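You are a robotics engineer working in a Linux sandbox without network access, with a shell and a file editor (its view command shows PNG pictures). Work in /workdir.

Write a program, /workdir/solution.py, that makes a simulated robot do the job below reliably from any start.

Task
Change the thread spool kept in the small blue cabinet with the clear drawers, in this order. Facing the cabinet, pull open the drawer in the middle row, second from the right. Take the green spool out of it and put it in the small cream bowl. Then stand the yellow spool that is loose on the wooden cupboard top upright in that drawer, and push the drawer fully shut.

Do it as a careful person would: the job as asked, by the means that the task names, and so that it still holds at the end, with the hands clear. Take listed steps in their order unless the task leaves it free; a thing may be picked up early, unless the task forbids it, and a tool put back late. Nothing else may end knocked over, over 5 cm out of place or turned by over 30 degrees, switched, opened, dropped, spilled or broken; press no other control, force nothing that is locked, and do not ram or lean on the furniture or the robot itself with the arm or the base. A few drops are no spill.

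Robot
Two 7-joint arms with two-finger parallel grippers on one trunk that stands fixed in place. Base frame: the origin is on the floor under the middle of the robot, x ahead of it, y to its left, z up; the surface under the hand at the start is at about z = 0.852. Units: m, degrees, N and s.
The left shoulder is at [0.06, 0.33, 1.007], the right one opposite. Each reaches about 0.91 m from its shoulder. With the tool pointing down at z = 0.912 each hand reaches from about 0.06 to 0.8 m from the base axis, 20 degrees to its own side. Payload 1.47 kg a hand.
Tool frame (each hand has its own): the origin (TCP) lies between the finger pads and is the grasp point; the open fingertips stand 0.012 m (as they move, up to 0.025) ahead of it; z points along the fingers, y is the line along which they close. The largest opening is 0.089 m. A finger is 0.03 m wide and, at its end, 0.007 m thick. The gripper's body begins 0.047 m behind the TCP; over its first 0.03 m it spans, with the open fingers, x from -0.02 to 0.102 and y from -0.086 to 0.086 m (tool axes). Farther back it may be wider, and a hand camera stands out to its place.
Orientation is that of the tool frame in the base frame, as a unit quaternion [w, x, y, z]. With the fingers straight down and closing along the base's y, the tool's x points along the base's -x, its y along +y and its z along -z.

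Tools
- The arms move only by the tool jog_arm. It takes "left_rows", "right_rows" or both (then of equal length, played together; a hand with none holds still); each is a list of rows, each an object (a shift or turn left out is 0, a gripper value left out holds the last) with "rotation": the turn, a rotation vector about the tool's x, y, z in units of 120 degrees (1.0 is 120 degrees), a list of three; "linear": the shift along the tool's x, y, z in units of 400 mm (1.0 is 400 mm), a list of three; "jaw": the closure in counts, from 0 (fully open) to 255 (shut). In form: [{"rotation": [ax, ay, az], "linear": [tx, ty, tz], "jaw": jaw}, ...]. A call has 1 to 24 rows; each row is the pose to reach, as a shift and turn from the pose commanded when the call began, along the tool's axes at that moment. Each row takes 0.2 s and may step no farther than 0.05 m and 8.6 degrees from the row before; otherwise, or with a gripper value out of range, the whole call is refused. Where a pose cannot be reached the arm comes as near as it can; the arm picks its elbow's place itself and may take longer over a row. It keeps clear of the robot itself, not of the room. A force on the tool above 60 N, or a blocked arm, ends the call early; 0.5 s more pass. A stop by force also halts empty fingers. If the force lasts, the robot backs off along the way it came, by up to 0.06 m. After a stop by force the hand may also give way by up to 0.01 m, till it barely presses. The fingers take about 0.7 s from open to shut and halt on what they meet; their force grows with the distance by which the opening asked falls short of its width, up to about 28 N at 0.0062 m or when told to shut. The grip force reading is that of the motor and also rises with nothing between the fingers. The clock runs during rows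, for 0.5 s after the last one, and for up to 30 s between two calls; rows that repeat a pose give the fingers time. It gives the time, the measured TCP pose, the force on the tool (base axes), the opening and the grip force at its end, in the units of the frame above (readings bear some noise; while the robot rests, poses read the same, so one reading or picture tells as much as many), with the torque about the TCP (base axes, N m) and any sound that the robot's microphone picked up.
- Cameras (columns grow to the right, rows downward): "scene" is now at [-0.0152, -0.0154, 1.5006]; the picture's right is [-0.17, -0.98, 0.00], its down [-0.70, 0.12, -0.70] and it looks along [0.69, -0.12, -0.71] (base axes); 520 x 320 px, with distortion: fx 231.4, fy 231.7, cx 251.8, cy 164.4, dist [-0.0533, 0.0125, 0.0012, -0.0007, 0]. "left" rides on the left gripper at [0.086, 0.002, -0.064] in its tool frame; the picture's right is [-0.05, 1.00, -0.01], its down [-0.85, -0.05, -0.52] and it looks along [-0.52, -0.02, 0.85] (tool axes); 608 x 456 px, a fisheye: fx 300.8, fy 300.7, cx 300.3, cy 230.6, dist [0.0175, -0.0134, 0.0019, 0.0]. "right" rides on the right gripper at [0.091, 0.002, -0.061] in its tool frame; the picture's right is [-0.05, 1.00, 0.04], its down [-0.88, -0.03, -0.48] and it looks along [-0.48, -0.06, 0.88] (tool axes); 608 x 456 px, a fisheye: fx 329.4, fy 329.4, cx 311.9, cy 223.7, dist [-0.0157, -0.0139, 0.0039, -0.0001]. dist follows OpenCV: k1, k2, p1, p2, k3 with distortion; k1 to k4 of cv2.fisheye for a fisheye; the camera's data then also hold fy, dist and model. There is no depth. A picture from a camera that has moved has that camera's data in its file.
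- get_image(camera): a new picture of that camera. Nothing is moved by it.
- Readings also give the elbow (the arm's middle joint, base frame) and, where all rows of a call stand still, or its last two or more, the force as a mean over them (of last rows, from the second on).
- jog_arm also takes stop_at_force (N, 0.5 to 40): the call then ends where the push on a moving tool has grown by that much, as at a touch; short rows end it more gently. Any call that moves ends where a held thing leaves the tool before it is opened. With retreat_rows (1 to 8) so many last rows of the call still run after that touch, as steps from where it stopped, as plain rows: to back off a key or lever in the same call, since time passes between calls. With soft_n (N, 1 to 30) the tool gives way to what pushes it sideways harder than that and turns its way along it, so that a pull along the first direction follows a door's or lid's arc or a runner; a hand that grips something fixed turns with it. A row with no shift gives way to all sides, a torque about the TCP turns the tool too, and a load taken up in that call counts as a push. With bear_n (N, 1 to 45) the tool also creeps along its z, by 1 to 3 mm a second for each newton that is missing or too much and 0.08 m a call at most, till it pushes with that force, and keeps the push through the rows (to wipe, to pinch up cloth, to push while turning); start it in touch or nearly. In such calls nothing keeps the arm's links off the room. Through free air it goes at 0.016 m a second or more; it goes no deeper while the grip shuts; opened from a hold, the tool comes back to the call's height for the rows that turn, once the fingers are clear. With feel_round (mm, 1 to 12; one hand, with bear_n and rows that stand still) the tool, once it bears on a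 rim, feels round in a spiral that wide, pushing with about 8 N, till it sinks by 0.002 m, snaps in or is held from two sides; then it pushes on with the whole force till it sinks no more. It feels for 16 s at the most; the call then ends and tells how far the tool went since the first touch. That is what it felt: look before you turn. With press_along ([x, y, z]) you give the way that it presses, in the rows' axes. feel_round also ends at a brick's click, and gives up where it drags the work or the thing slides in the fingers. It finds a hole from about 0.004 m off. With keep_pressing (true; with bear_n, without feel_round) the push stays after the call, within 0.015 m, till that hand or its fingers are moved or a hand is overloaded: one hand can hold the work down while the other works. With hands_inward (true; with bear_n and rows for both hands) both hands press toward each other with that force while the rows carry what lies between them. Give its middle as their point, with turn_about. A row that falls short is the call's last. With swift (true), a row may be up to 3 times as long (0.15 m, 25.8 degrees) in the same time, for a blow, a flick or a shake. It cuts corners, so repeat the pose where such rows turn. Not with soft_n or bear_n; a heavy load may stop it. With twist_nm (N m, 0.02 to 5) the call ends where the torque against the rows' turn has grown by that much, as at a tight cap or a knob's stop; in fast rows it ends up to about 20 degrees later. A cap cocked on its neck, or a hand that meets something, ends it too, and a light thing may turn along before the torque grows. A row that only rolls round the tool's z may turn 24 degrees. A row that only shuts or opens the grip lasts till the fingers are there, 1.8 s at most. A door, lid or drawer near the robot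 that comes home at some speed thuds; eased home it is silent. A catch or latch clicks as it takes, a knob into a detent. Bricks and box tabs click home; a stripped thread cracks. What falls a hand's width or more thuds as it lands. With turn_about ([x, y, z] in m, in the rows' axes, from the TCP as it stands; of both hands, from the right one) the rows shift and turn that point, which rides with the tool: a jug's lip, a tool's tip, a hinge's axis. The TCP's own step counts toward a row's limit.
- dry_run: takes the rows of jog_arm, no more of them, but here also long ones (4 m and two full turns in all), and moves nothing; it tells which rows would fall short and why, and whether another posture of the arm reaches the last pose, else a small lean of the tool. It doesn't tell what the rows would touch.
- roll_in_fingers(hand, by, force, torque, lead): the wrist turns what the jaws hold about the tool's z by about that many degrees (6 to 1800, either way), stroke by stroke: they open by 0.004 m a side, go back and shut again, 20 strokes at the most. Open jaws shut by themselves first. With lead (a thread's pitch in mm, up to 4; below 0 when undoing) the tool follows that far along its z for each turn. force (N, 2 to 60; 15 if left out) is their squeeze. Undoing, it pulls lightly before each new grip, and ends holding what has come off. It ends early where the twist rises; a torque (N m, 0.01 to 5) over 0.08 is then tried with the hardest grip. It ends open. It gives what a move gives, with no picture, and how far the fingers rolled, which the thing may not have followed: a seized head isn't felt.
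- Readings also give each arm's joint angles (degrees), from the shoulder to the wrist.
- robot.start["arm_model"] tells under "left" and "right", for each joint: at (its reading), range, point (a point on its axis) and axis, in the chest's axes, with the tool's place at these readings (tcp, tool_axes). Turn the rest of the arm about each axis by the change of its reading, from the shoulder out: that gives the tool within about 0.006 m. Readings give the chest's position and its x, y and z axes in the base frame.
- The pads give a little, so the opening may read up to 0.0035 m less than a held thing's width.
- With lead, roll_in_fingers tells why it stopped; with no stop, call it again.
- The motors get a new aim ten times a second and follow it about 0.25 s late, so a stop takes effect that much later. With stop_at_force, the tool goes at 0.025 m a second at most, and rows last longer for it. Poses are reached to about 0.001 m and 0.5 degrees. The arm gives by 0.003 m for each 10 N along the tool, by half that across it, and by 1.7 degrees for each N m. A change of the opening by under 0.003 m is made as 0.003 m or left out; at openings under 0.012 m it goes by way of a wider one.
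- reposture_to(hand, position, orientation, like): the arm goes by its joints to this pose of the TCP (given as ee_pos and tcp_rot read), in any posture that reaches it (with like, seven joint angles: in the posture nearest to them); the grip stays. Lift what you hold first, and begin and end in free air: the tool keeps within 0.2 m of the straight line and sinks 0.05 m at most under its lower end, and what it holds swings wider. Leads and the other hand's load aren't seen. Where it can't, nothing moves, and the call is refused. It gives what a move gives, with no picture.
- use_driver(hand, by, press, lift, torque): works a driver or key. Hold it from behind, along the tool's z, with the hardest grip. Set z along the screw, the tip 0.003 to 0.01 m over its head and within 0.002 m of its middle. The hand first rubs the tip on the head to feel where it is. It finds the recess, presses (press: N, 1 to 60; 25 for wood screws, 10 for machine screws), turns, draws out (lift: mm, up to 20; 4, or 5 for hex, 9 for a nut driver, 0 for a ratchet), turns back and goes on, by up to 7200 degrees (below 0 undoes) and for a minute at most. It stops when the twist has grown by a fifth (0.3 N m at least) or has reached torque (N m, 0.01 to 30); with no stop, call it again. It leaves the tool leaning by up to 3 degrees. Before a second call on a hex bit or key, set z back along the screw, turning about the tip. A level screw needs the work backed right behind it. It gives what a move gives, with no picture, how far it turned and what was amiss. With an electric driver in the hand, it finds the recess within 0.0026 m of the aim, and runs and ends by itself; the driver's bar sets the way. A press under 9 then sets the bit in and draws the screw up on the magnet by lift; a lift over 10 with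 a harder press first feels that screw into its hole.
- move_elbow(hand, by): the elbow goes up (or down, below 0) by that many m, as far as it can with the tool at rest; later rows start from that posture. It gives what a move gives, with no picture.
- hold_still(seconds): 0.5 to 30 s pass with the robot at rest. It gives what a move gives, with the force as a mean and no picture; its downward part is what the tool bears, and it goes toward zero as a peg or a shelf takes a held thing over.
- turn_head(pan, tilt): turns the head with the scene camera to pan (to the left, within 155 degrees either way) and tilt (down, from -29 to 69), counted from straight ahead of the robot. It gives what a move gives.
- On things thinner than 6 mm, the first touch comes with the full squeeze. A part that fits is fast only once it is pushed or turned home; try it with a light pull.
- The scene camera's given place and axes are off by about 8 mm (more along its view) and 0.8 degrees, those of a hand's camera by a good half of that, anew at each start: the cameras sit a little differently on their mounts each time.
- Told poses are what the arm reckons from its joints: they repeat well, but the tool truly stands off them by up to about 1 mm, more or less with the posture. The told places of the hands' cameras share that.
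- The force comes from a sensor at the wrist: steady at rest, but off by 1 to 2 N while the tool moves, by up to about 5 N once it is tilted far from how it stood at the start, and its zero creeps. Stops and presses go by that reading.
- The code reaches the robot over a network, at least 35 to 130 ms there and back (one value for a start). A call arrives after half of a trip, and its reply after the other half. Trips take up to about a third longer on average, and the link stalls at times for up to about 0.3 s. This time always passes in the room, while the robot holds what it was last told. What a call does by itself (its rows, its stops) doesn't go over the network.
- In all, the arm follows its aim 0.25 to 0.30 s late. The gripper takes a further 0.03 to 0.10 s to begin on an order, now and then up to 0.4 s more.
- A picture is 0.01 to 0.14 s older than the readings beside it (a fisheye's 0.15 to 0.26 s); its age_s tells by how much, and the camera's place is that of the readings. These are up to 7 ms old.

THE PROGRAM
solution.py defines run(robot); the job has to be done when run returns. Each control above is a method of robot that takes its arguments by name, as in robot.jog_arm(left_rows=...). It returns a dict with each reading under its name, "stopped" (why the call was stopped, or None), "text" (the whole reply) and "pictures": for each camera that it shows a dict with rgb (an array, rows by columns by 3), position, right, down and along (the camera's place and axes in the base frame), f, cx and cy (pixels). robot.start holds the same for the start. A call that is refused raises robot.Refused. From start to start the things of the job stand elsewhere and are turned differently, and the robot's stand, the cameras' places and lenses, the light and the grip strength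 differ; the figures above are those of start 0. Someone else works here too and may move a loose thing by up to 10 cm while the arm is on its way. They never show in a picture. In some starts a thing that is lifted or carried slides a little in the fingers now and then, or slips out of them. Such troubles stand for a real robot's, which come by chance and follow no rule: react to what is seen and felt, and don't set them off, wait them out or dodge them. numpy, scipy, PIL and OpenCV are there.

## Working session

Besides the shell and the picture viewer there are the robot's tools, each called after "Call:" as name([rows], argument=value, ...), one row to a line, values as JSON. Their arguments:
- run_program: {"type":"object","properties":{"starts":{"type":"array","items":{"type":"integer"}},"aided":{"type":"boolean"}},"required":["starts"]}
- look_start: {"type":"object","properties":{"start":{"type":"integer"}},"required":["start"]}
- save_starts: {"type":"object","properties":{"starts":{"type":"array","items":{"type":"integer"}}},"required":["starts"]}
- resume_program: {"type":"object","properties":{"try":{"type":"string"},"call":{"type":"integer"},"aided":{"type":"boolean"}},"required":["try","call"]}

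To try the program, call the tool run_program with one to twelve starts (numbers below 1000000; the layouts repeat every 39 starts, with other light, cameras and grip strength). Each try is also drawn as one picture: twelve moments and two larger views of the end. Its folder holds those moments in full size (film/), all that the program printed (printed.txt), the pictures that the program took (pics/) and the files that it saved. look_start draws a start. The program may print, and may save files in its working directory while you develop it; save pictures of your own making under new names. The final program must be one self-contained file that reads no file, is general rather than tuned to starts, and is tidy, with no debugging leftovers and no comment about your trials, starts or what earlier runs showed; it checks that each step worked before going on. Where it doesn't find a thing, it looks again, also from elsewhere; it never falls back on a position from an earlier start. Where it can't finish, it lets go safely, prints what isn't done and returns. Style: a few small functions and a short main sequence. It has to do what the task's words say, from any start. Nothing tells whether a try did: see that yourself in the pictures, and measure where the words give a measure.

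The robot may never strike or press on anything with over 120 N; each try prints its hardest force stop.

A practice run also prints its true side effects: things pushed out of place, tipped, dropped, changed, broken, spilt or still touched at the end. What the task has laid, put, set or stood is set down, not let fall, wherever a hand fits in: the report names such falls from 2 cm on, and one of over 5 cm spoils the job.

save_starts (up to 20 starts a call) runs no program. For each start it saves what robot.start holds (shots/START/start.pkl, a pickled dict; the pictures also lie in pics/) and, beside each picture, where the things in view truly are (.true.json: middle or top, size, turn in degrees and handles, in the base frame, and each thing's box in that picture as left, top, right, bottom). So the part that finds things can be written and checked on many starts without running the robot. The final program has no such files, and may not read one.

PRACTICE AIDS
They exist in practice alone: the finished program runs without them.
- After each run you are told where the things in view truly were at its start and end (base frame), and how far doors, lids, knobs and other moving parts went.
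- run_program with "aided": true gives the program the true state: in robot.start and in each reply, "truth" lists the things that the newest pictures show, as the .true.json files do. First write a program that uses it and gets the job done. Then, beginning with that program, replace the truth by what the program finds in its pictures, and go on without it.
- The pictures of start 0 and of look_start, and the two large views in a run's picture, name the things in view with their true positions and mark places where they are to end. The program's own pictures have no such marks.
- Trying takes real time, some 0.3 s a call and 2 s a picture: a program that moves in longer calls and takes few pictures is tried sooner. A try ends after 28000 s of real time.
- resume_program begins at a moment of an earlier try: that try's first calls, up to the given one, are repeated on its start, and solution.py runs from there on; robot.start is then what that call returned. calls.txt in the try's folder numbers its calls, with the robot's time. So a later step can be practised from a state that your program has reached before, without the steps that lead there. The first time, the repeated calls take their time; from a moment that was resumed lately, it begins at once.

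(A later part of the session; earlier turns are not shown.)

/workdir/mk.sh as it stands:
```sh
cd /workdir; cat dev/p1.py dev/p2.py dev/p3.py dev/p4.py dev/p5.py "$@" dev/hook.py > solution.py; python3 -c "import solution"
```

```bash
cd /workdir; cat dev/p5.py dev/hook.py; cat lg.sh brief.sh ctx.sh; cat /tmp/ed.py
```

```text
# ---------------------------------------------------------------- working

@contextmanager
def visit(world, way, opening=None):
    """Takes a hand in along a way until close by the work, and out again whatever happens."""
    if not way:
        raise Setback("no arm has room to get there")
    arm, drawn = way.arm, world.drawn
    if opening is not None:
        arm.grip(opening)
    go(arm, way.joints)
    try:
        if not arm.glide(way.poses[1], stop_at_force=10):
            raise Setback("something is in the way")
        yield arm, way.poses[2]
    finally:
        for stage in way.poses[1::-1]:
            arm.glide(pose((world.drawn - drawn, 0, 0)) @ stage, 0.012)


def slide_drawer(world, arms, goal):
    """Pulls the drawer to its stop by the tab, or pushes its front with the fingers beside the tab."""
    width, pull = 2 * TAB_HALF * world.scale, goal > AJAR
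    front = measure_drawer(world, arms) if pull else TRAVEL * world.scale
    turns, corner = grid([0], np.arange(20, 66, 5), [180]), pose((0.015, 0, -fingertip(width + 0.012)))
    starts, ends = (pose((x, 0, TAB_HEIGHT * world.scale - 0.002), turns) @ corner
                    for x in (front + 0.007, goal + 0.007 * pull))
    paths = np.hstack([approach(starts, -starts[:, :3, 2]), approach(ends, -ends[:, :3, 2])[:, ::-1]])
    way = best(way for arm in arms for way in rate(replace(world, drawn=-0.01), arm, paths, width + 0.012,
                                                   -abs(turns[:, 1] - 35) / 50))
    world.drawn = front + 0.007 * (not pull)
    with visit(world, way, width + 0.012) as (arm, start):
        if not arm.glide(start, stop_at_force=6):
            raise Setback("the fingers did not get round the tab")
        if pull:
            arm.grip(width - 0.012)
        arm.touch(way.poses[3], 10, 0.001 if goal == AJAR else 0.012)
        there = abs(arm.tool - way.poses[3])[0, 3] < 0.005 and arm.opening > width - 0.007
        world.drawn = goal if there else world.drawn + (arm.tool - start)[0, 3]
        if pull:
            arm.grip(width + 0.012)
    if not there:
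        raise Setback("the drawer did not go all the way")


def nudge(world, way):
    """Drags a spool that no hand can get round to where there is more room."""
    with visit(world, way, 0.002) as (arm, end):
        if not arm.touch(end, 2):
            raise Setback("the spool's top was not felt")
        drag = (way.poses[3] - end)[:3, 3] - 0.0007 * UP
        goal = pose(drag) @ arm.tool
        arm.glide(goal, 0.002, stop_at_force=12)
        if (arm.tool - goal)[2, 3] > 0.0025:  # it tilts instead of sliding: ease it onto its side
            arm.glide(pose(0.015 * unit(drag)) @ goal, 0.002, stop_at_force=12)
        arm.glide(way.poses[4], 0.006)


def take(world, way, colour):
    """Picks a spool up, after a last look whether it is still there."""
    spool = world.things[colour]
    with visit(world, way, opening_for(without(world, colour), way, spool)) as (arm, end):
        view = arm.look()
        end_on = abs(unit(view.eye[:3, 3] - spool.place) @ spool.axis) > 0.9
        seen = spool if end_on else see(world, [view], colour)
        if not seen or norm(seen.place - spool.place) > 0.01 or abs(seen.axis @ spool.axis) < 0.95:
            raise Setback(f"the {colour} spool is no longer where it was")
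        aside = np.clip((seen.place - spool.place) @ end[:3, 1], -way.gap / 2, way.gap / 2)
        if not arm.glide(end @ pose((0, aside, 0)), stop_at_force=5):
            raise Setback(f"the fingers did not get round the {colour} spool")
        arm.load = replace(spool, pose=inv(end) @ spool.pose)
        arm.grip(0)
    if not arm.load:
        raise Setback(f"the {colour} spool did not come along")
    del world.things[colour]


def put(world, arm, colour, spots):
    """Sets the held spool down on the first of these spots that it can get to."""
    ways = (ways_to_put(world, arm, arm.load, inv(arm.load.pose)[None], spot)[0] for spot in spots)
    way = next(filter(None, ways), None)
    with visit(world, way) as (_, end):
        view, bowl = arm.look(), world.things["bowl"]
        if over_bowl(world, end[:3, 3]) and not in_drawer(world, end[:3, 3]):
            seen = see(world, [view], "bowl")
            if not seen or norm(seen.place - bowl.place) > 0.015:
                raise Setback("the bowl is no longer where it was")
        if not arm.touch(end, 3, 0.016) or not arm.load:
            raise Setback(f"the {colour} spool did not come to rest")
        spool, arm.load = replace(arm.load, pose=arm.tool @ arm.load.pose), None
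        arm.grip(opening_for(world, way, spool))
        world.things[colour] = spool


def stow(world, arms, colour):
    """Looks whether a spool is where it belongs; if not, makes one move toward that."""
    holder = next((arm for arm in arms if arm.load), None)
    if colour == "green" and not locate(world, [holder] if holder else arms, "bowl"):
        raise Setback("the bowl is not to be seen")
    if holder:
        return put(world, holder, colour, spots_for(world, colour))
    spool, wide = locate(world, arms, colour), TRAVEL * world.scale
    settings = sorted((wide, AJAR), key=lambda drawn: abs(drawn - world.drawn))
    if not spool or (in_drawer(world, spool.place) and world.drawn != wide):
        slide_drawer(world, arms, AJAR if world.drawn == wide else wide)
        raise Setback(f"the {colour} spool is not to be seen")
    inside = in_drawer(world, spool.place)
    if (inside and spool.upright) if colour == "yellow" else (not inside and over_bowl(world, spool.place)):
        return True
    for choice, drawn in itertools.product((0, 1), [wide] if inside else settings):
        then = replace(world, drawn=drawn)
        way = way_to_take(then, arms, colour, spots_for(then, colour)[choice])
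        if way and drawn != world.drawn:
            return slide_drawer(world, arms, drawn)
        if way:
            take(world, way, colour)
            return put(world, way.arm, colour, spots_for(world, colour))
    if not inside and world.drawn != AJAR:
        return slide_drawer(world, arms, AJAR)
    return nudge(world, way_to_nudge(world, arms, colour))


def open_drawer(world, arms):
    slide_drawer(world, arms, TRAVEL * world.scale)
    return True


def shut_drawer(world, arms):
    slide_drawer(world, arms, 0)
    return measure_drawer(world, arms) < 0.005


def withdraw(world, arms):
    """Sets down a spool that is still held, and takes both hands clear."""
    for arm in arms:
        if arm.load:
            put(world, arm, "held", [free_spot(world)])
        if abs(arm.joints - REST).max() > 15:
            arm.travel(REST)
    return True


def persist(step, tries=10):
    """Repeats a step until it reports that it is done."""
    for _ in range(tries):
        try:
            if step():
                return True
        except Setback as setback:
            print(f"Trying again: {setback}")
    return False


def wake(robot):
    world, state = World(), dict(robot.start)
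    left, right = arms = [Arm(robot, name, state, world) for name in ("left", "right")]
    left.partner, right.partner = right, left
    return world, arms


def run(robot):
    world, arms = wake(robot)
    steps = {"find the cabinet and the bowl": lambda: survey(robot, world, arms),
             "open the drawer": lambda: open_drawer(world, arms),
             "put the green spool in the bowl": lambda: stow(world, arms, "green"),
             "stand the yellow spool in the drawer": lambda: stow(world, arms, "yellow"),
             "shut the drawer": lambda: shut_drawer(world, arms)}
    undone = list(itertools.dropwhile(lambda name: persist(steps[name]), steps))
    persist(lambda: withdraw(world, arms))
    print("Not done: " + "; ".join(undone) if undone else "The spool is changed and the drawer is shut.")


import pickle as _pk, time as _tm
np.set_printoptions(precision=1,suppress=True,linewidth=200)
_G={}
def _log(*a): print(*a,file=SPY.log,flush=True)
def _true(name):
    return [dict(t,at=(inv(_G['w'].frame)@[*t['centre'],1])[:3]) for t in SPY.st.get('truth') or [] if t['name']==name]
def _near(name,p):
    return min(_true(name),key=lambda t:norm(t['at']-p),default=None)
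def _ang(T): return np.round(Rotation.from_matrix(T[:3,:3]).as_euler('ZYX',degrees=True)[:2]).astype(int)
class _Spy:
    def __init__(s,robot): s._r=robot; s.start=robot.start; s.Refused=robot.Refused; s.n=0; s.c=0; s.st=dict(robot.start); s.log=open('log.txt','w'); _pk.dump(dict(robot.start),open('start.pkl','wb'))
    def __getattr__(s,name):
        def f(**k):
            s.c+=1
            try: o=getattr(s._r,name)(**k)
            except s._r.Refused as e:
                _log(s.c,name,'REFUSED',e); raise
            s.st.update(o); w=_G['w']
            if name=='get_image':
                _pk.dump({'pic':o['pictures'][k['camera']],'cam':k['camera'],'st':{a:v for a,v in s.st.items() if a!='pictures'},'w':dict(frame=w.frame,scale=w.scale,drawn=w.drawn,things={n:vars(t) for n,t in w.things.items() if t},others=[vars(t) for t in w.others]),'arms':{a.name:dict(mount=a.mount,cast=a.cast,load=a.load and vars(a.load)) for a in _G['arms']}},open(f"snap{s.n:02d}_{k['camera']}.pkl",'wb')); _log(s.c,'SNAP',s.n,k['camera']); s.n+=1
            elif name!='hold_still':
                h=k.get('hand') or ('left' if 'left_rows' in k else 'right'); rows=k.get(h+'_rows',[{}]); a=_G['arms'][h=='right']
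                T=pose(o[h+'_ee_pos']); T[:3,:3]=Rotation.from_quat(np.roll(o[h+'_tcp_rot'],-1)).as_matrix(); T=inv(w.frame)@T; x=''
                if a.load:
                    p=(T@a.load.pose)[:3,3]; t=_near('thread spool',p)
                    if t: x='load %s tilt %s'%((t['at']-p)*1000,t['tilt'])
                _log(s.c,o['clock'],name[:3],h[0],k.get('stop_at_force',''),'j%d'%rows[-1]['jaw'] if 'jaw' in rows[-1] else '',T[:3,3]*1000,_ang(T),'F',w.frame[:3,:3].T@o[h+'_wrist_force'],'op %.1f'%(1000*o[h+'_opening']),'dq %d'%abs(np.subtract(k['like'],o[h+'_joint angles'])).max() if 'like' in k else 'q%s'%np.int32(o[h+'_joint angles']),x,('STOP '+o['stopped'][:70]) if o['stopped'] else '',[v for a,v in o.items() if 'sound' in a or 'heard' in a] or '')
            return o
        return f
def _wrap(name,after):
    f=globals().get(name)
    def g(*a,**k):
        r=f(*a,**k); after(r,*a); return r
    if f: globals()[name]=g
def _seen(r,w,views,name='bowl'):
    t=r and _near('small bowl' if name=='bowl' else 'thread spool',r.place)
    _log('# see',name,len(views),'q',np.int32(np.array(getattr(w,'q',0))*100),r and (np.r_[r.place,r.radius,r.height]*1000),r and r.upright,*(['err',np.r_[r.place-t['at'],r.radius-t['size'][0]/2,r.height-t['size'][2]]*1000,t['tilt']] if t else []))
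def _cab(r,w,views):
    t=_near('middle third trimmings cabinet drawer',0)
    _log('# cab',r and round(float(r),2),round(w.scale,3),*(['err',(np.array([.009*w.scale+t['now'],0,TAB_HEIGHT*w.scale])-(inv(w.frame)@[*t['handles'][0],1])[:3])*1000] if t else []))
_wrap('wake',lambda r,*a:_G.update(w=r[0],arms=r[1]))
_wrap('see_spool',_seen); _wrap('see_bowl',_seen); _wrap('fit_cabinet',_cab); _wrap('spot_cabinet',_cab)
_wrap('see_drawer',lambda r,*a:_log('# drawer %.1f'%(r*1000),[t['now']*1000 for t in _true('middle third trimmings cabinet drawer')]))
_wrap('see_others',lambda r,*a:_log('# others',*[np.r_[o.place[:2],o.radius,o.height]*1000 for o in r]))
_wrap('see_load',lambda r,*a:_log('# load',r and (r.place*1000,_ang(r.pose))))
_wrap('visit',lambda r,w,way,*a:_log('# way',way and (way.arm.name,_ang(way.poses[2]),'gap %.1f mark %.1f'%(way.gap*1000,way.mark))))
_print=print
def print(*a,**k):
    _print(*a,**k)
    if 'file' not in k: _print('#!',*a,file=SPY.log,flush=True)
_run=run
def run(robot):
    global SPY
    SPY=_Spy(robot); t=_tm.process_time()
    try: _run(SPY)
    finally: print('cpu',round(_tm.process_time()-t),'calls',SPY.c); SPY.log.close()
# lg.sh dir [grep pattern]
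sed 's/  */ /g; s/\[ /[/g; s/ \]/]/g; s/STOP stopped in row/STOP/; s/array//g; s/: the force on the tool changed.*//' $1/log.txt | grep -E "${2:-.}" | cut -c1-${3:-170}
# brief.sh dirs...
for d in "$@"; do echo "== $d"; sh lg.sh $d '^#!|^# way|^# others|^# cab|^# drawer|REFUSED' 130 | sed "s/# way (//; s/'//g; s/ mark -[0-9.]*)//; s/(\[//; s/\]),//; s/# //; s/left,/L/; s/right,/R/" | tr '\n' '|'; echo; done
# ctx.sh dir pattern before [after]
sh lg.sh $1 . 140 | grep -m1 -B${3:-8} -A${4:-0} -E "$2"
def sub(f,a,b,n=1):
    p=f'/workdir/dev/{f}.py'; s=open(p).read()
    assert s.count(a)>=1,('missing',f,a)
    assert n==0 or s.count(a)==n,('many',f,a)
    open(p,'w').write(s.replace(a,b))
def fn(f,name,new):
    """replace a top-level def (or method if name starts with '.')"""
    import re
    p=f'/workdir/dev/{f}.py'; s=open(p).read()
    if name[0]=='.':
        m=re.search(r'^    def %s\(.*?(?=\n\n    def |\n\n    @|\n\n\n|\n\Z)'%name[1:],s,re.S|re.M)
    else: m=re.search(r'^def %s\(.*?(?=\n\n\n|\n\Z)'%name,s,re.S|re.M)
    open(p,'w').write(s[:m.start()]+new.strip('\n')+s[m.end():])
```

```bash
cd /workdir; sh mk.sh; ls runs | tail -5; cat /tmp/t7.py
```

```text
014_start9
015_start17
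015_start26
015_start29
015_start5
exec(open('/workdir/dev/plan.py').read())
rng=np.random.default_rng(int(sys.argv[1])); mode=sys.argv[2]
for it in range(int(sys.argv[3])):
    s=int(rng.integers(39)); w,arms,now=setup(s); k=w.scale; w.things={'bowl':w.things['bowl']}; r,h=.015*k,.046*k
    while True:
        turn=rng.uniform(0,180)
        p=(rng.uniform(0,.12),rng.uniform(-.15,.25),r) if mode=='t' else (k*rng.uniform(.065,.085),rng.uniform(-.006,.006),FLOOR*k+r)
        sp=Cylinder(pose(p,(turn,90,0)),r,h)
        P=cyl(sp.pose,r,h); P=P[P[:,2]>p[2]-.005]
        if clearance(w,np.eye(4),balls_of((P,0.0005)))>0 and not over_bowl(w,sp.place,1.1): break
    w.things['yellow']=sp; res=None; t0=time.time()
    for choice,drawn in itertools.product((0,1),[TRAVEL*k] if mode!='t' else [TRAVEL*k,AJAR]):
        then=replace(w,drawn=drawn); way=way_to_take(then,arms,'yellow',spots_for(then,'yellow')[choice])
        if way: break
    if not way: way=way_to_nudge(then,arms,'yellow'); choice='nudge'
    print(s,np.int32(sp.place[:2]*1000),int(turn),choice,'ajar'*bool(drawn==AJAR),say(way),'ends'*bool(way and sp.span(way.poses[2])==h),'%.0fs'%(time.time()-t0),flush=True)
```

Call:
run_program(starts=[29,1,3,7,28,30], aided=true)

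```text
start 29: the program ran to its end; ended at 219 s after 130 calls; force stops 0; side effects: none; picture: runs/016_start29/film.png
truly, at the start (base frame, m): middle third trimmings cabinet drawer middle [0.771, -0.313, 0.831], slid to 0.0 (shut 0.0, open 0.117); thread spool middle [0.748, -0.258, 0.838], turned -70.0 degrees; small bowl middle [0.675, -0.048, 0.765], turned -77.0 degrees; thread spool middle [0.603, -0.415, 0.764], turned 54.0 degrees; middle third trimmings cabinet drawer inside top [0.773, -0.314, 0.818], turned -130.0 degrees; water bottle cap middle [0.436, -0.656, 0.913], turned -130.0 degrees; dial middle [0.522, -0.352, 0.788], turned to 0.0 degrees (shut 0.0, open 355.0); button middle [0.684, -0.365, 0.883], turned -131.0 degrees; top right trimmings cabinet drawer middle [0.709, -0.386, 0.895], slid to 0.0 (shut 0.0, open 0.117); drying timer middle [0.522, -0.352, 0.76], turned -130.0 degrees; button middle [0.736, -0.427, 0.883], turned -135.0 degrees; button middle [0.685, -0.387, 0.819], turned -98.0 degrees; button middle [0.725, -0.299, 0.883], turned 63.0 degrees; button middle [0.749, -0.4, 0.883], turned 159.0 degrees; middle right trimmings cabinet drawer middle [0.709, -0.386, 0.831], slid to 0.0 (shut 0.0, open 0.117); water bottle middle [0.436, -0.656, 0.83], turned -130.0 degrees
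truly, at the end (base frame, m): middle third trimmings cabinet drawer middle [0.771, -0.313, 0.831], slid to -0.0 (shut 0.0, open 0.117); thread spool middle [0.681, -0.044, 0.771], turned -48.0 degrees; small bowl middle [0.675, -0.048, 0.765], turned -77.0 degrees; thread spool middle [0.753, -0.298, 0.838], turned -102.0 degrees; middle third trimmings cabinet drawer inside top [0.773, -0.314, 0.818], turned -130.0 degrees
truly, parts that move: middle third trimmings cabinet drawer slides from 0 (shut) to 117 (open) mm: 0 at the start, 0 to 117.4 on the way, -0 at the end; dial turns from 0 (shut) to 355 (open) degrees: 0 at the start, 0 to 0 on the way, 0 at the end; top right trimmings cabinet drawer slides from 0 (shut) to 117 (open) mm: 0 at the start, 0 to 0 on the way, 0 at the end; middle right trimmings cabinet drawer slides from 0 (shut) to 117 (open) mm: 0 at the start, 0 to 0 on the way, 0 at the end; top third trimmings cabinet drawer slides from 0 (shut) to 117 (open) mm: 0 at the start, 0 to 0 on the way, 0 at the end; bottom right trimmings cabinet drawer slides from 0 (shut) to 117 (open) mm: 0 at the start, 0 to 0 on the way, 0 at the end; spotlight switch rocker turns from -7 (shut) to 7 (open) degrees: 7 at the start, 7 to 7 on the way, 7 at the end; top second trimmings cabinet drawer slides from 0 (shut) to 117 (open) mm: 0 at the start, 0 to 0 on the way, 0 at the end
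The spool is changed and the drawer is shut.
cpu 17 calls 130

start 1: the program ran to its end; ended at 208 s after 126 calls; force stops 0; side effects: none; picture: runs/016_start1/film.png
truly, at the start (base frame, m): middle third trimmings cabinet drawer middle [0.615, 0.112, 0.847], slid to 0.0 (shut 0.0, open 0.117); small bowl middle [0.472, 0.297, 0.78], turned 153.0 degrees; thread spool middle [0.362, 0.044, 0.78], turned 10.0 degrees; button middle [0.599, 0.023, 0.898], turned -115.0 degrees; top right trimmings cabinet drawer middle [0.617, 0.016, 0.91], slid to 0.0 (shut 0.0, open 0.117); dial middle [0.456, -0.1, 0.804], turned to 0.0 degrees (shut 0.0, open 355.0); button middle [0.576, 0.1, 0.898], turned 112.0 degrees; button middle [0.595, 0.005, 0.835], turned -68.0 degrees; button middle [0.583, 0.038, 0.835], turned -76.0 degrees; middle right trimmings cabinet drawer middle [0.617, 0.016, 0.847], slid to 0.0 (shut 0.0, open 0.117); drying timer middle [0.456, -0.1, 0.775], turned -89.0 degrees; top third trimmings cabinet drawer middle [0.615, 0.112, 0.91], slid to 0.0 (shut 0.0, open 0.117); button middle [0.564, 0.313, 0.898], turned -89.0 degrees; button middle [0.58, 0.011, 0.771], turned -15.0 degrees; bottom right trimmings cabinet drawer middle [0.617, 0.016, 0.783], slid to 0.0 (shut 0.0, open 0.117); button middle [0.597, 0.217, 0.898], turned 35.0 degrees
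truly, at the end (base frame, m): middle third trimmings cabinet drawer middle [0.615, 0.112, 0.847], slid to -0.0 (shut 0.0, open 0.117); thread spool middle [0.469, 0.297, 0.787], turned 125.0 degrees; small bowl middle [0.472, 0.297, 0.78], turned 153.0 degrees; water bottle cap middle [0.594, -0.367, 0.943], turned -89.0 degrees; button middle [0.564, 0.313, 0.898], turned -89.0 degrees
truly, parts that move: middle third trimmings cabinet drawer slides from 0 (shut) to 117 (open) mm: 0 at the start, 0 to 116.6 on the way, -0 at the end; top right trimmings cabinet drawer slides from 0 (shut) to 117 (open) mm: 0 at the start, 0 to 0 on the way, 0 at the end; dial turns from 0 (shut) to 355 (open) degrees: 0 at the start, 0 to 0 on the way, 0 at the end; middle right trimmings cabinet drawer slides from 0 (shut) to 117 (open) mm: 0 at the start, 0 to 0 on the way, 0 at the end; top third trimmings cabinet drawer slides from 0 (shut) to 117 (open) mm: 0 at the start, 0 to 0 on the way, 0 at the end; bottom right trimmings cabinet drawer slides from 0 (shut) to 117 (open) mm: 0 at the start, 0 to 0 on the way, 0 at the end; top left trimmings cabinet drawer slides from 0 (shut) to 117 (open) mm: 0 at the start, 0 to 0 on the way, 0 at the end; top second trimmings cabinet drawer slides from 0 (shut) to 117 (open) mm: 0 at the start, 0 to 0 on the way, 0 at the end
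The spool is changed and the drawer is shut.
cpu 19 calls 126

start 3: the program ran to its end; ended at 216 s after 132 calls; force stops 0; side effects: none; picture: runs/016_start3/film.png
truly, at the start (base frame, m): middle third trimmings cabinet drawer middle [0.932, 0.015, 0.922], slid to 0.0254 (shut 0.0, open 0.128); thread spool middle [0.943, 0.023, 0.928], turned -88.0 degrees; small bowl middle [0.689, 0.031, 0.849], turned -81.0 degrees; thread spool middle [0.932, -0.293, 0.847], turned 154.0 degrees; middle third trimmings cabinet drawer inside top [0.933, 0.014, 0.907], turned -94.0 degrees
truly, at the end (base frame, m): middle third trimmings cabinet drawer middle [0.957, 0.013, 0.922], slid to -0.0 (shut 0.0, open 0.128); thread spool middle [0.719, -0.05, 0.854], turned -82.0 degrees; small bowl middle [0.721, -0.049, 0.849], turned -81.0 degrees; thread spool middle [0.934, 0.015, 0.928], turned 161.0 degrees; middle third trimmings cabinet drawer inside top [0.959, 0.013, 0.907], turned -94.0 degrees
truly, parts that move: middle third trimmings cabinet drawer slides from 0 (shut) to 128 (open) mm: 25.4 at the start, -0 to 127.8 on the way, -0 at the end; dial turns from 0 (shut) to 355 (open) degrees: 0 at the start, 0 to 0 on the way, 0 at the end; spotlight switch rocker turns from -7 (shut) to 7 (open) degrees: 7 at the start, 7 to 7 on the way, 7 at the end; top right trimmings cabinet drawer slides from 0 (shut) to 128 (open) mm: 0 at the start, 0 to 0 on the way, 0 at the end; middle right trimmings cabinet drawer slides from 0 (shut) to 128 (open) mm: 0 at the start, 0 to 0 on the way, 0 at the end; top third trimmings cabinet drawer slides from 0 (shut) to 128 (open) mm: 0 at the start, 0 to 0 on the way, 0 at the end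; bottom right trimmings cabinet drawer slides from 0 (shut) to 128 (open) mm: 0 at the start, 0 to 0 on the way, 0 at the end; bottom third trimmings cabinet drawer slides from 0 (shut) to 128 (open) mm: 0 at the start, 0 to 0 on the way, 0 at the end
The spool is changed and the drawer is shut.
cpu 19 calls 132

start 7: the program ran to its end; ended at 182 s after 117 calls; force stops 0; side effects: none; picture: runs/016_start7/film.png
truly, at the start (base frame, m): middle third trimmings cabinet drawer middle [0.654, 0.181, 0.903], slid to 0.0 (shut 0.0, open 0.125); thread spool middle [0.606, 0.162, 0.91], turned -4.0 degrees; small bowl middle [0.437, 0.259, 0.832], turned 59.0 degrees; thread spool middle [0.46, 0.1, 0.831], turned 82.0 degrees; button middle [0.611, 0.285, 0.958], turned 76.0 degrees; button middle [0.614, 0.062, 0.958], turned -69.0 degrees; button middle [0.599, 0.395, 0.958], turned -88.0 degrees; top second trimmings cabinet drawer middle [0.651, 0.283, 0.97], slid to 0.0 (shut 0.0, open 0.125); button middle [0.616, 0.17, 0.958], turned -61.0 degrees; dial middle [0.489, -0.123, 0.857], turned to 0.0 degrees (shut 0.0, open 355.0); top right trimmings cabinet drawer middle [0.658, 0.079, 0.97], slid to 0.0 (shut 0.0, open 0.125); button middle [0.64, 0.384, 0.958], turned -48.0 degrees; button middle [0.639, 0.212, 0.958], turned 30.0 degrees; top left trimmings cabinet drawer middle [0.648, 0.384, 0.97], slid to 0.0 (shut 0.0, open 0.125); top third trimmings cabinet drawer middle [0.654, 0.181, 0.97], slid to 0.0 (shut 0.0, open 0.125); drying timer middle [0.489, -0.123, 0.827], turned -88.0 degrees
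truly, at the end (base frame, m): middle third trimmings cabinet drawer middle [0.654, 0.181, 0.903], slid to -0.0 (shut 0.0, open 0.125); thread spool middle [0.432, 0.257, 0.838], turned 43.0 degrees; small bowl middle [0.437, 0.259, 0.832], turned 59.0 degrees; thread spool middle [0.632, 0.18, 0.91], turned 12.0 degrees; water bottle cap middle [0.636, -0.329, 1.016], turned -88.0 degrees; button middle [0.599, 0.395, 0.958], turned -88.0 degrees; button middle [0.611, 0.285, 0.958], turned 76.0 degrees; top left trimmings cabinet drawer middle [0.648, 0.384, 0.97], slid to 0.0 (shut 0.0, open 0.125); top second trimmings cabinet drawer middle [0.651, 0.283, 0.97], slid to 0.0 (shut 0.0, open 0.125)
truly, parts that move: middle third trimmings cabinet drawer slides from 0 (shut) to 125 (open) mm: 0 at the start, 0 to 124.8 on the way, -0 at the end; top second trimmings cabinet drawer slides from 0 (shut) to 125 (open) mm: 0 at the start, 0 to 0 on the way, 0 at the end; dial turns from 0 (shut) to 355 (open) degrees: 0 at the start, 0 to 0 on the way, 0 at the end; top right trimmings cabinet drawer slides from 0 (shut) to 125 (open) mm: 0 at the start, 0 to 0 on the way, 0 at the end; top left trimmings cabinet drawer slides from 0 (shut) to 125 (open) mm: 0 at the start, 0 to 0 on the way, 0 at the end; top third trimmings cabinet drawer slides from 0 (shut) to 125 (open) mm: 0 at the start, 0 to 0 on the way, 0 at the end; middle right trimmings cabinet drawer slides from 0 (shut) to 125 (open) mm: 0 at the start, 0 to 0 on the way, 0 at the end; spotlight switch rocker turns from -7 (shut) to 7 (open) degrees: 7 at the start, 7 to 7 on the way, 7 at the end
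The spool is changed and the drawer is shut.
cpu 16 calls 117

start 28: the program ran to its end; ended at 207 s after 126 calls; force stops 0; side effects: none; picture: runs/016_start28/film.png
truly, at the start (base frame, m): middle third trimmings cabinet drawer middle [0.638, 0.18, 0.96], slid to 0.0 (shut 0.0, open 0.134); thread spool middle [0.622, 0.209, 0.966], turned 64.0 degrees; small bowl middle [0.443, 0.018, 0.884], turned -5.0 degrees; thread spool middle [0.373, -0.171, 0.881], turned -15.0 degrees; button middle [0.62, 0.052, 1.018], turned -1.0 degrees; button middle [0.593, 0.259, 1.018], turned -37.0 degrees; button middle [0.601, 0.207, 1.018], turned -65.0 degrees; dial middle [0.569, -0.203, 0.91], turned to 0.0 degrees (shut 0.0, open 355.0); button middle [0.608, 0.158, 1.018], turned -114.0 degrees; button middle [0.624, 0.088, 1.018], turned -110.0 degrees; top right trimmings cabinet drawer middle [0.647, 0.071, 1.032], slid to 0.0 (shut 0.0, open 0.134); top third trimmings cabinet drawer middle [0.638, 0.18, 1.032], slid to 0.0 (shut 0.0, open 0.134); top second trimmings cabinet drawer middle [0.628, 0.289, 1.032], slid to 0.0 (shut 0.0, open 0.134); drying timer middle [0.569, -0.203, 0.878], turned -85.0 degrees; button middle [0.566, 0.407, 1.018], turned -85.0 degrees; water bottle cap middle [0.648, -0.368, 1.057], turned -85.0 degrees
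truly, at the end (base frame, m): middle third trimmings cabinet drawer middle [0.638, 0.18, 0.96], slid to -0.0 (shut 0.0, open 0.134); thread spool middle [0.442, 0.018, 0.889], turned 19.0 degrees; small bowl middle [0.443, 0.018, 0.884], turned -5.0 degrees; thread spool middle [0.612, 0.177, 0.966], turned 0.0 degrees; button middle [0.566, 0.407, 1.018], turned -85.0 degrees; button middle [0.593, 0.259, 1.018], turned -37.0 degrees; top left trimmings cabinet drawer middle [0.618, 0.399, 1.032], slid to 0.0 (shut 0.0, open 0.134); button middle [0.609, 0.398, 1.018], turned -45.0 degrees; water bottle cap middle [0.648, -0.368, 1.057], turned -85.0 degrees; top second trimmings cabinet drawer middle [0.628, 0.289, 1.032], slid to 0.0 (shut 0.0, open 0.134); button middle [0.601, 0.207, 1.018], turned -65.0 degrees; button middle [0.641, 0.313, 1.018], turned 38.0 degrees; button middle [0.608, 0.158, 1.018], turned -114.0 degrees; top third trimmings cabinet drawer middle [0.638, 0.18, 1.032], slid to 0.0 (shut 0.0, open 0.134); middle left trimmings cabinet drawer middle [0.618, 0.399, 0.96], slid to 0.0 (shut 0.0, open 0.134); middle second trimmings cabinet drawer middle [0.628, 0.289, 0.96], slid to 0.0 (shut 0.0, open 0.134)
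truly, parts that move: middle third trimmings cabinet drawer slides from 0 (shut) to 134 (open) mm: 0 at the start, 0 to 134.2 on the way, -0 at the end; dial turns from 0 (shut) to 355 (open) degrees: 0 at the start, 0 to 0 on the way, 0 at the end; top right trimmings cabinet drawer slides from 0 (shut) to 134 (open) mm: 0 at the start, 0 to 0 on the way, 0 at the end; top third trimmings cabinet drawer slides from 0 (shut) to 134 (open) mm: 0 at the start, 0 to 0 on the way, 0 at the end; top second trimmings cabinet drawer slides from 0 (shut) to 134 (open) mm: 0 at the start, 0 to 0 on the way, 0 at the end; middle right trimmings cabinet drawer slides from 0 (shut) to 134 (open) mm: 0 at the start, 0 to 0 on the way, 0 at the end; top left trimmings cabinet drawer slides from 0 (shut) to 134 (open) mm: 0 at the start, 0 to 0 on the way, 0 at the end; middle left trimmings cabinet drawer slides from 0 (shut) to 134 (open) mm: 0 at the start, 0 to 0 on the way, 0 at the end
The spool is changed and the drawer is shut.
cpu 19 calls 126

start 30: the program ran to its end; ended at 318 s after 187 calls; force stops 0; side effects: none; picture: runs/016_start30/film.png
truly, at the start (base frame, m): middle third trimmings cabinet drawer middle [0.689, 0.178, 0.921], slid to 0.0 (shut 0.0, open 0.128); thread spool middle [0.634, 0.145, 0.929], turned -83.0 degrees; small bowl middle [0.65, -0.07, 0.85], turned -82.0 degrees; thread spool middle [0.443, -0.347, 0.848], turned 136.0 degrees; button middle [0.633, 0.291, 0.977], turned -87.0 degrees; button middle [0.646, 0.142, 0.977], turned -100.0 degrees; button middle [0.661, 0.052, 0.977], turned -92.0 degrees; button middle [0.648, 0.103, 0.977], turned -45.0 degrees; button middle [0.681, 0.202, 0.977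], turned -48.0 degrees; button middle [0.675, 0.281, 0.977], turned -47.0 degrees; top third trimmings cabinet drawer middle [0.689, 0.178, 0.99], slid to 0.0 (shut 0.0, open 0.128); button middle [0.627, 0.396, 0.977], turned 93.0 degrees; top second trimmings cabinet drawer middle [0.683, 0.282, 0.99], slid to 0.0 (shut 0.0, open 0.128); top right trimmings cabinet drawer middle [0.695, 0.073, 0.99], slid to 0.0 (shut 0.0, open 0.128); button middle [0.667, 0.064, 0.908], turned -79.0 degrees; water bottle cap middle [0.682, -0.345, 1.021], turned -87.0 degrees
truly, at the end (base frame, m): middle third trimmings cabinet drawer middle [0.689, 0.178, 0.921], slid to -0.0 (shut 0.0, open 0.128); thread spool middle [0.651, -0.071, 0.856], turned -107.0 degrees; small bowl middle [0.65, -0.07, 0.85], turned -82.0 degrees; thread spool middle [0.66, 0.176, 0.929], turned -170.0 degrees; button middle [0.627, 0.396, 0.977], turned 93.0 degrees; button middle [0.633, 0.291, 0.977], turned -87.0 degrees; water bottle cap middle [0.682, -0.345, 1.021], turned -87.0 degrees; dial middle [0.54, -0.36, 0.874], turned to 0.0 degrees (shut 0.0, open 355.0); top left trimmings cabinet drawer middle [0.677, 0.386, 0.99], slid to 0.0 (shut 0.0, open 0.128)
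truly, parts that move: middle third trimmings cabinet drawer slides from 0 (shut) to 128 (open) mm: 0 at the start, 0 to 127.7 on the way, -0 at the end; top third trimmings cabinet drawer slides from 0 (shut) to 128 (open) mm: 0 at the start, 0 to 0 on the way, 0 at the end; top second trimmings cabinet drawer slides from 0 (shut) to 128 (open) mm: 0 at the start, 0 to 0 on the way, 0 at the end; top right trimmings cabinet drawer slides from 0 (shut) to 128 (open) mm: 0 at the start, 0 to 0 on the way, 0 at the end; top left trimmings cabinet drawer slides from 0 (shut) to 128 (open) mm: 0 at the start, 0 to 0 on the way, 0 at the end; dial turns from 0 (shut) to 355 (open) degrees: 0 at the start, 0 to 0 on the way, 0 at the end; middle right trimmings cabinet drawer slides from 0 (shut) to 128 (open) mm: 0 at the start, 0 to 0 on the way, 0 at the end; spotlight switch rocker turns from -7 (shut) to 7 (open) degrees: 7 at the start, 7 to 7 on the way, 7 at the end
The spool is changed and the drawer is shut.
cpu 29 calls 187
```

```bash
cd /workdir; sh brief.sh runs/016_*
```

```text
== runs/016_start1
cab 7.12 0.888 err [-8.9 2.2 -12.5]|cab 0.75 0.887 err [0.1 0.7 -0.2]|cab 1.13 0.885 err [0.2 2.2 -0.9]|others [-46.8 481.9 40. 240.] [90.8 207.9 40. 75.]|drawer 0.0 [0.0]|R 0, 35 gap 7.4|L 0, 10 gap 4.2|L 23, 10 gap 9.2|L 15, 10 gap 12.0|L 28, 10 gap 12.0|R 0, 35 gap 4.8|drawer 0.0 [-0.0]|#! The spool is changed and the drawer is shut.|#! cpu 19 calls 126|
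== runs/016_start28
cab 7.59 1.007 err [-3.9 -1.1 -0.2]|cab 0.69 1.016 err [0.4 0.3 -0.3]|cab 1.25 1.01 err [0.9 0.9 -0.1]|others [-50.4 552.9 40. 240.] [16.9 378.5 40. 75.]|drawer 0.0 [0.0]|L 0, 35 gap 6.5|L 75, 50 gap 3.4|L 30, 50 gap 6.5|R 0, 20 gap 12.0|R 16, 20 gap 12.0|L 0, 35 gap 6.0|drawer 0.0 [-0.0]|#! The spool is changed and the drawer is shut.|#! cpu 19 calls 126|
== runs/016_start29
cab 5.43 0.881 err [-8.2 5.9 -3.6]|cab 0.78 0.887 err [0.5 0.6 -1.4]|cab 0.98 0.879 err [1.5 1.6 1.5]|others [-46.4 481.3 40. 240.] [90.8 190.5 40. 70.]|drawer 0.0 [0.0]|R 0, 35 gap 7.4|R -45, 10 gap 3.4|R -19, 10 gap 9.9|R 105, 20 gap 10.6|R -52, 20 gap 10.8|R 0, 35 gap 4.7|drawer 0.0 [-0.0]|#! The spool is changed and the drawer is shut.|#! cpu 17 calls 130|
== runs/016_start3
cab 5.04 0.984 err [-23.4 -0.5 -12.4]|cab 0.65 0.97 err [0.3 0.9 -0.8]|cab 0.91 0.964 err [1.3 0. -0.1]|others [-43.5 525.9 40. 240.] [98.4 410.6 40. 75.]|drawer 22.0 [25.4]|L 0, 35 gap 12.0|L 0, 40 gap 3.9|L 6, 40 gap 12.0|R 0, 40 gap 12.0|R 8, 40 gap 12.0|L 0, 45 gap 5.6|drawer 0.0 [-0.0]|#! The spool is changed and the drawer is shut.|#! cpu 19 calls 132|
== runs/016_start30
cab 6.16 0.957 err [-2.8 4.8 2.7]|cab 0.7 0.965 err [0.1 1.1 1.8]|cab 0.97 0.96 err [2.2 1.7 0.6]|others [-46.9 524.3 40. 240.] [95.9 531.7 40. 65.]|drawer 0.0 [0.0]|L 0, 35 gap 6.8|L 0, 35 gap 3.7|L 0, 35 gap 2.7|L 0, 35 gap 2.9|L 15, 10 gap 3.1|L -5, 10 gap 8.5|R -30, 20 gap 12.0|R 25, 20 gap 12.0|L 0, 35 gap 6.0|drawer 0.0 [-0.0]|#! The spool is changed and the drawer is shut.|#! cpu 29 calls 187|
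== runs/016_start7
cab 7.81 0.942 err [-8.4 0.8 -0.3]|cab 0.63 0.944 err [0.1 0.8 -0.2]|cab 1.1 0.938 err [1.2 0. 0.8]|others [-47.2 516.4 40. 240.] [94.5 298.6 40. 75.]|drawer 0.0 [0.0]|L 0, 35 gap 6.9|L 30, -10 gap 2.3|L 68, -10 gap 12.0|L 75, 30 gap 8.9|L 5, 30 gap 11.0|L 0, 35 gap 5.6|drawer 0.0 [-0.0]|#! The spool is changed and the drawer is shut.|#! cpu 16 calls 117|
```

View /workdir/runs/016_start30/film.png

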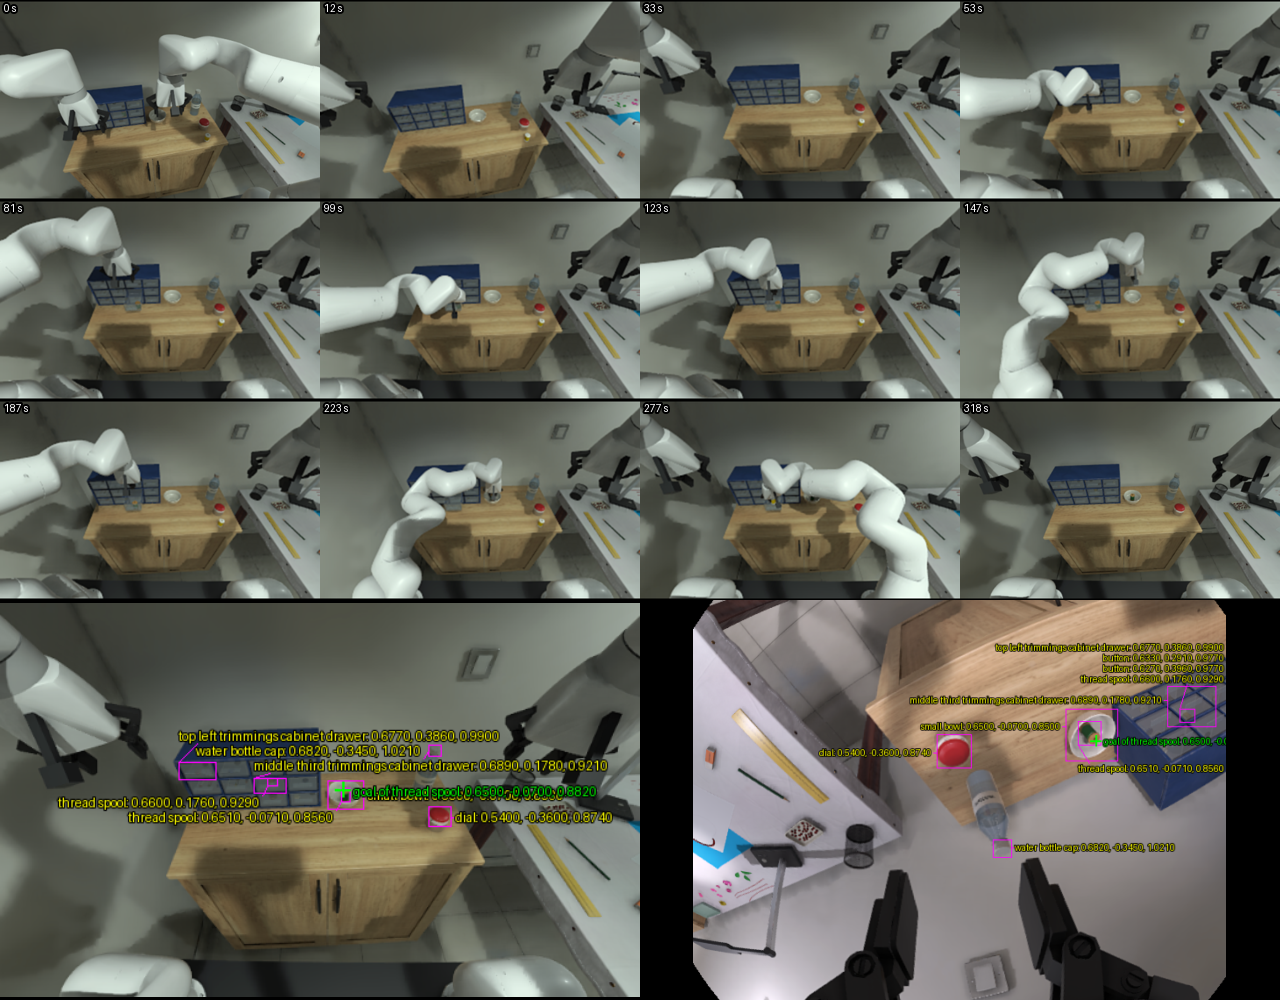

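```bash
cd /workdir; sh lg.sh runs/016_start30 '^#|jog' 135 | sed -n 16,62p | sed 's/ q\[.*\] *STOP/ STOP/; s/ q\[[-0-9 ]*\]//'
```

```text
46 67.9 jog l [191.3 -1. 164.] [0 35] F [0.2 -0.4 0.4] op 72.4 
47 69.5 jog l [220.3 -0.3 203.6] [0 35] F [-0.2 -0.2 0.] op 72.4 
# see bowl 1 q 269 [-28.3 243.7 23.1 60.2 46.3] True err [-1.4 0.3 -0.9 0.7 -3.7] 0
# see green 1 q [22 17 17 17 22 12 13 12] None None
# see green 1 q [33 41 28 39 61 55 54 54] [104.8 29.3 102.2 15.1 43.8] True err [-0.3 1.2 -0.9 -0.4 -3.2] 0
# see green 1 q [21 24 33 33 34 19 19 19] [107. 29.3 102.9 14.3 45.2] True err [1.9 1.2 -0.2 -1.2 -1.8] 0
# way ('left', ([0, 35]), 'gap 3.7 mark -4.4')
62 92.2 jog l j249 [114.8 27.2 226.7] [0 15] F [0.1 -0.3 -0.1] op 1.0 
64 96.3 jog l 10 [142.9 33.9 203.] [0 35] F [0.2 -0.4 0.4] op 1.0 
65 98.8 jog l 5 [114.9 33.2 163.1] [0 35] F [0.3 -0.4 0.] op 1.0 
66 101.5 jog l 2 [108.3 34.3 154.4] [0 35] F [-0.1 -0.3 0.8] op 1.0 STOP 11 (left hand)
67 104.5 jog l 12 [108.3 10.9 156.1] [0 35] F [0.1 -0. 3.9] op 1.0 
68 108.0 jog l [143.2 9.6 200.1] [0 35] F [0.1 -0.2 0.2] op 1.0 
69 109.2 jog l [142.6 33.3 203.3] [-1 35] F [-0. -0.3 0.3] op 1.0 
70 110.8 jog l [173. 33.5 243.1] [0 35] F [-0. -0.5 0.3] op 1.0 
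# see bowl 1 q 279 [-25.2 244.4 23. 59.4 46.1] True err [1.7 1.1 -1. -0.1 -3.9] 0
# see green 1 q [22 24 33 33 34 18 18 18] [104.8 28.9 102.9 14.5 45.1] True err [1.7 1.6 -0.2 -1. -1.9] 0
# way ('left', ([0, 35]), 'gap 2.7 mark -4.2')
81 126.4 jog l j249 [116.3 26.5 227.6] [0 15] F [0.3 -0.3 0.] op 1.0 
83 130.3 jog l 10 [140.5 34.2 202.6] [0 35] F [0.2 -0.3 0.3] op 1.0 
84 132.8 jog l 5 [112.9 34.7 164.3] [0 35] F [-0. -0.3 0.3] op 1.0 
85 135.5 jog l 2 [106.3 35.3 154.1] [0 35] F [-0.1 -0.4 1.] op 1.0 STOP 11 (left hand)
86 138.5 jog l 12 [106.1 12.7 155.8] [0 35] F [0. 0.3 4.2] op 1.0 
87 141.1 jog l [141.2 11.3 201.1] [-1 35] F [0.1 -0.2 0.2] op 1.0 
88 142.3 jog l [140.8 35.1 203.] [0 35] F [-0. -0.3 0.3] op 1.0 
89 143.9 jog l [170.3 34.4 242.9] [0 35] F [-0. -0.2 0.1] op 1.0 
# see bowl 1 q 278 [-25.3 244.8 23. 59.4 46.1] True err [1.5 1.5 -1. -0.1 -3.9] 0
# see green 1 q [21 24 32 32 35 18 18 17] [105.3 27.4 103.1 14.4 45.6] True err [2.3 1.2 0.1 -1.1 -1.4] 0
# way ('left', ([0, 35]), 'gap 2.9 mark -3.8')
100 159.1 jog l j249 [114.9 26. 227.3] [0 15] F [0.1 -0.2 0.3] op 1.0 
102 163.1 jog l 10 [140.6 34.2 204.1] [0 35] F [0.2 -0.4 0.5] op 1.0 
103 165.7 jog l 5 [114.1 34.6 164.1] [0 35] F [0.2 -0.3 0.5] op 1.0 
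104 168.6 jog l 2 [105.5 34.7 154.2] [0 35] F [-0. -0.3 0.5] op 1.0 STOP 12 (left hand)
105 171.4 jog l 12 [105.8 12.1 154.3] [0 35] F [-0. -0.2 3.4] op 0.7 
106 174.3 jog l [141.2 12.2 202.] [0 35] F [0.1 -0.4 0.2] op 1.0 
107 175.3 jog l [142. 34.7 203.4] [0 35] F [0.1 -0.7 0.] op 1.0 
108 176.9 jog l [171.5 34.1 244.3] [0 35] F [-0.2 -0.3 0.9] op 1.0 
# see bowl 1 q 277 [-25.4 244.4 23. 59.4 46.1] True err [1.5 1.1 -1. -0.1 -3.9] 0
# see green 1 q [22 20 29 29 32 18 18 18] [104.6 13.6 103.2 14.4 45.8] True err [2.3 1.3 0.2 -1.1 -1.2] 0
# way ('left', ([15, 10]), 'gap 3.1 mark -14.0')
119 192.8 jog l j155 [115.4 24.3 227.8] [0 15] F [-0.1 -0.2 0.1] op 34.3 
121 196.7 jog l 10 [97.1 11.4 186.1] [15 10] F [0.2 -0.4 -0.1] op 34.3 
# see green 1 q [14 19 25 25 33 17 17 16] [104.1 13.8 103.4 14.6 46.1] True err [1.9 1.6 0.3 -0.9 -0.9] 0
124 201.5 jog l 5 [97. 11.6 126.3] [15 10] F [-0. -0.3 0.] op 34.3 
125 202.5 jog l j255 [97. 11.6 126.5] [15 10] F [0.1 -0.4 0.5] op 30.1 load [-2.3 -1.2 -0.4] tilt 0 
126 205.0 jog l [97.4 11.7 184.7] [15 10] F [-0. -0.5 -0.1] op 30.1 load [-1.7 -1.4 -0.6] tilt 0 
127 206.6 jog l [127. 11.4 226.4] [15 10] F [-0. -0.4 -0.4] op 30.1 load [-2.2 -0.8 -0.3] tilt 0 
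```

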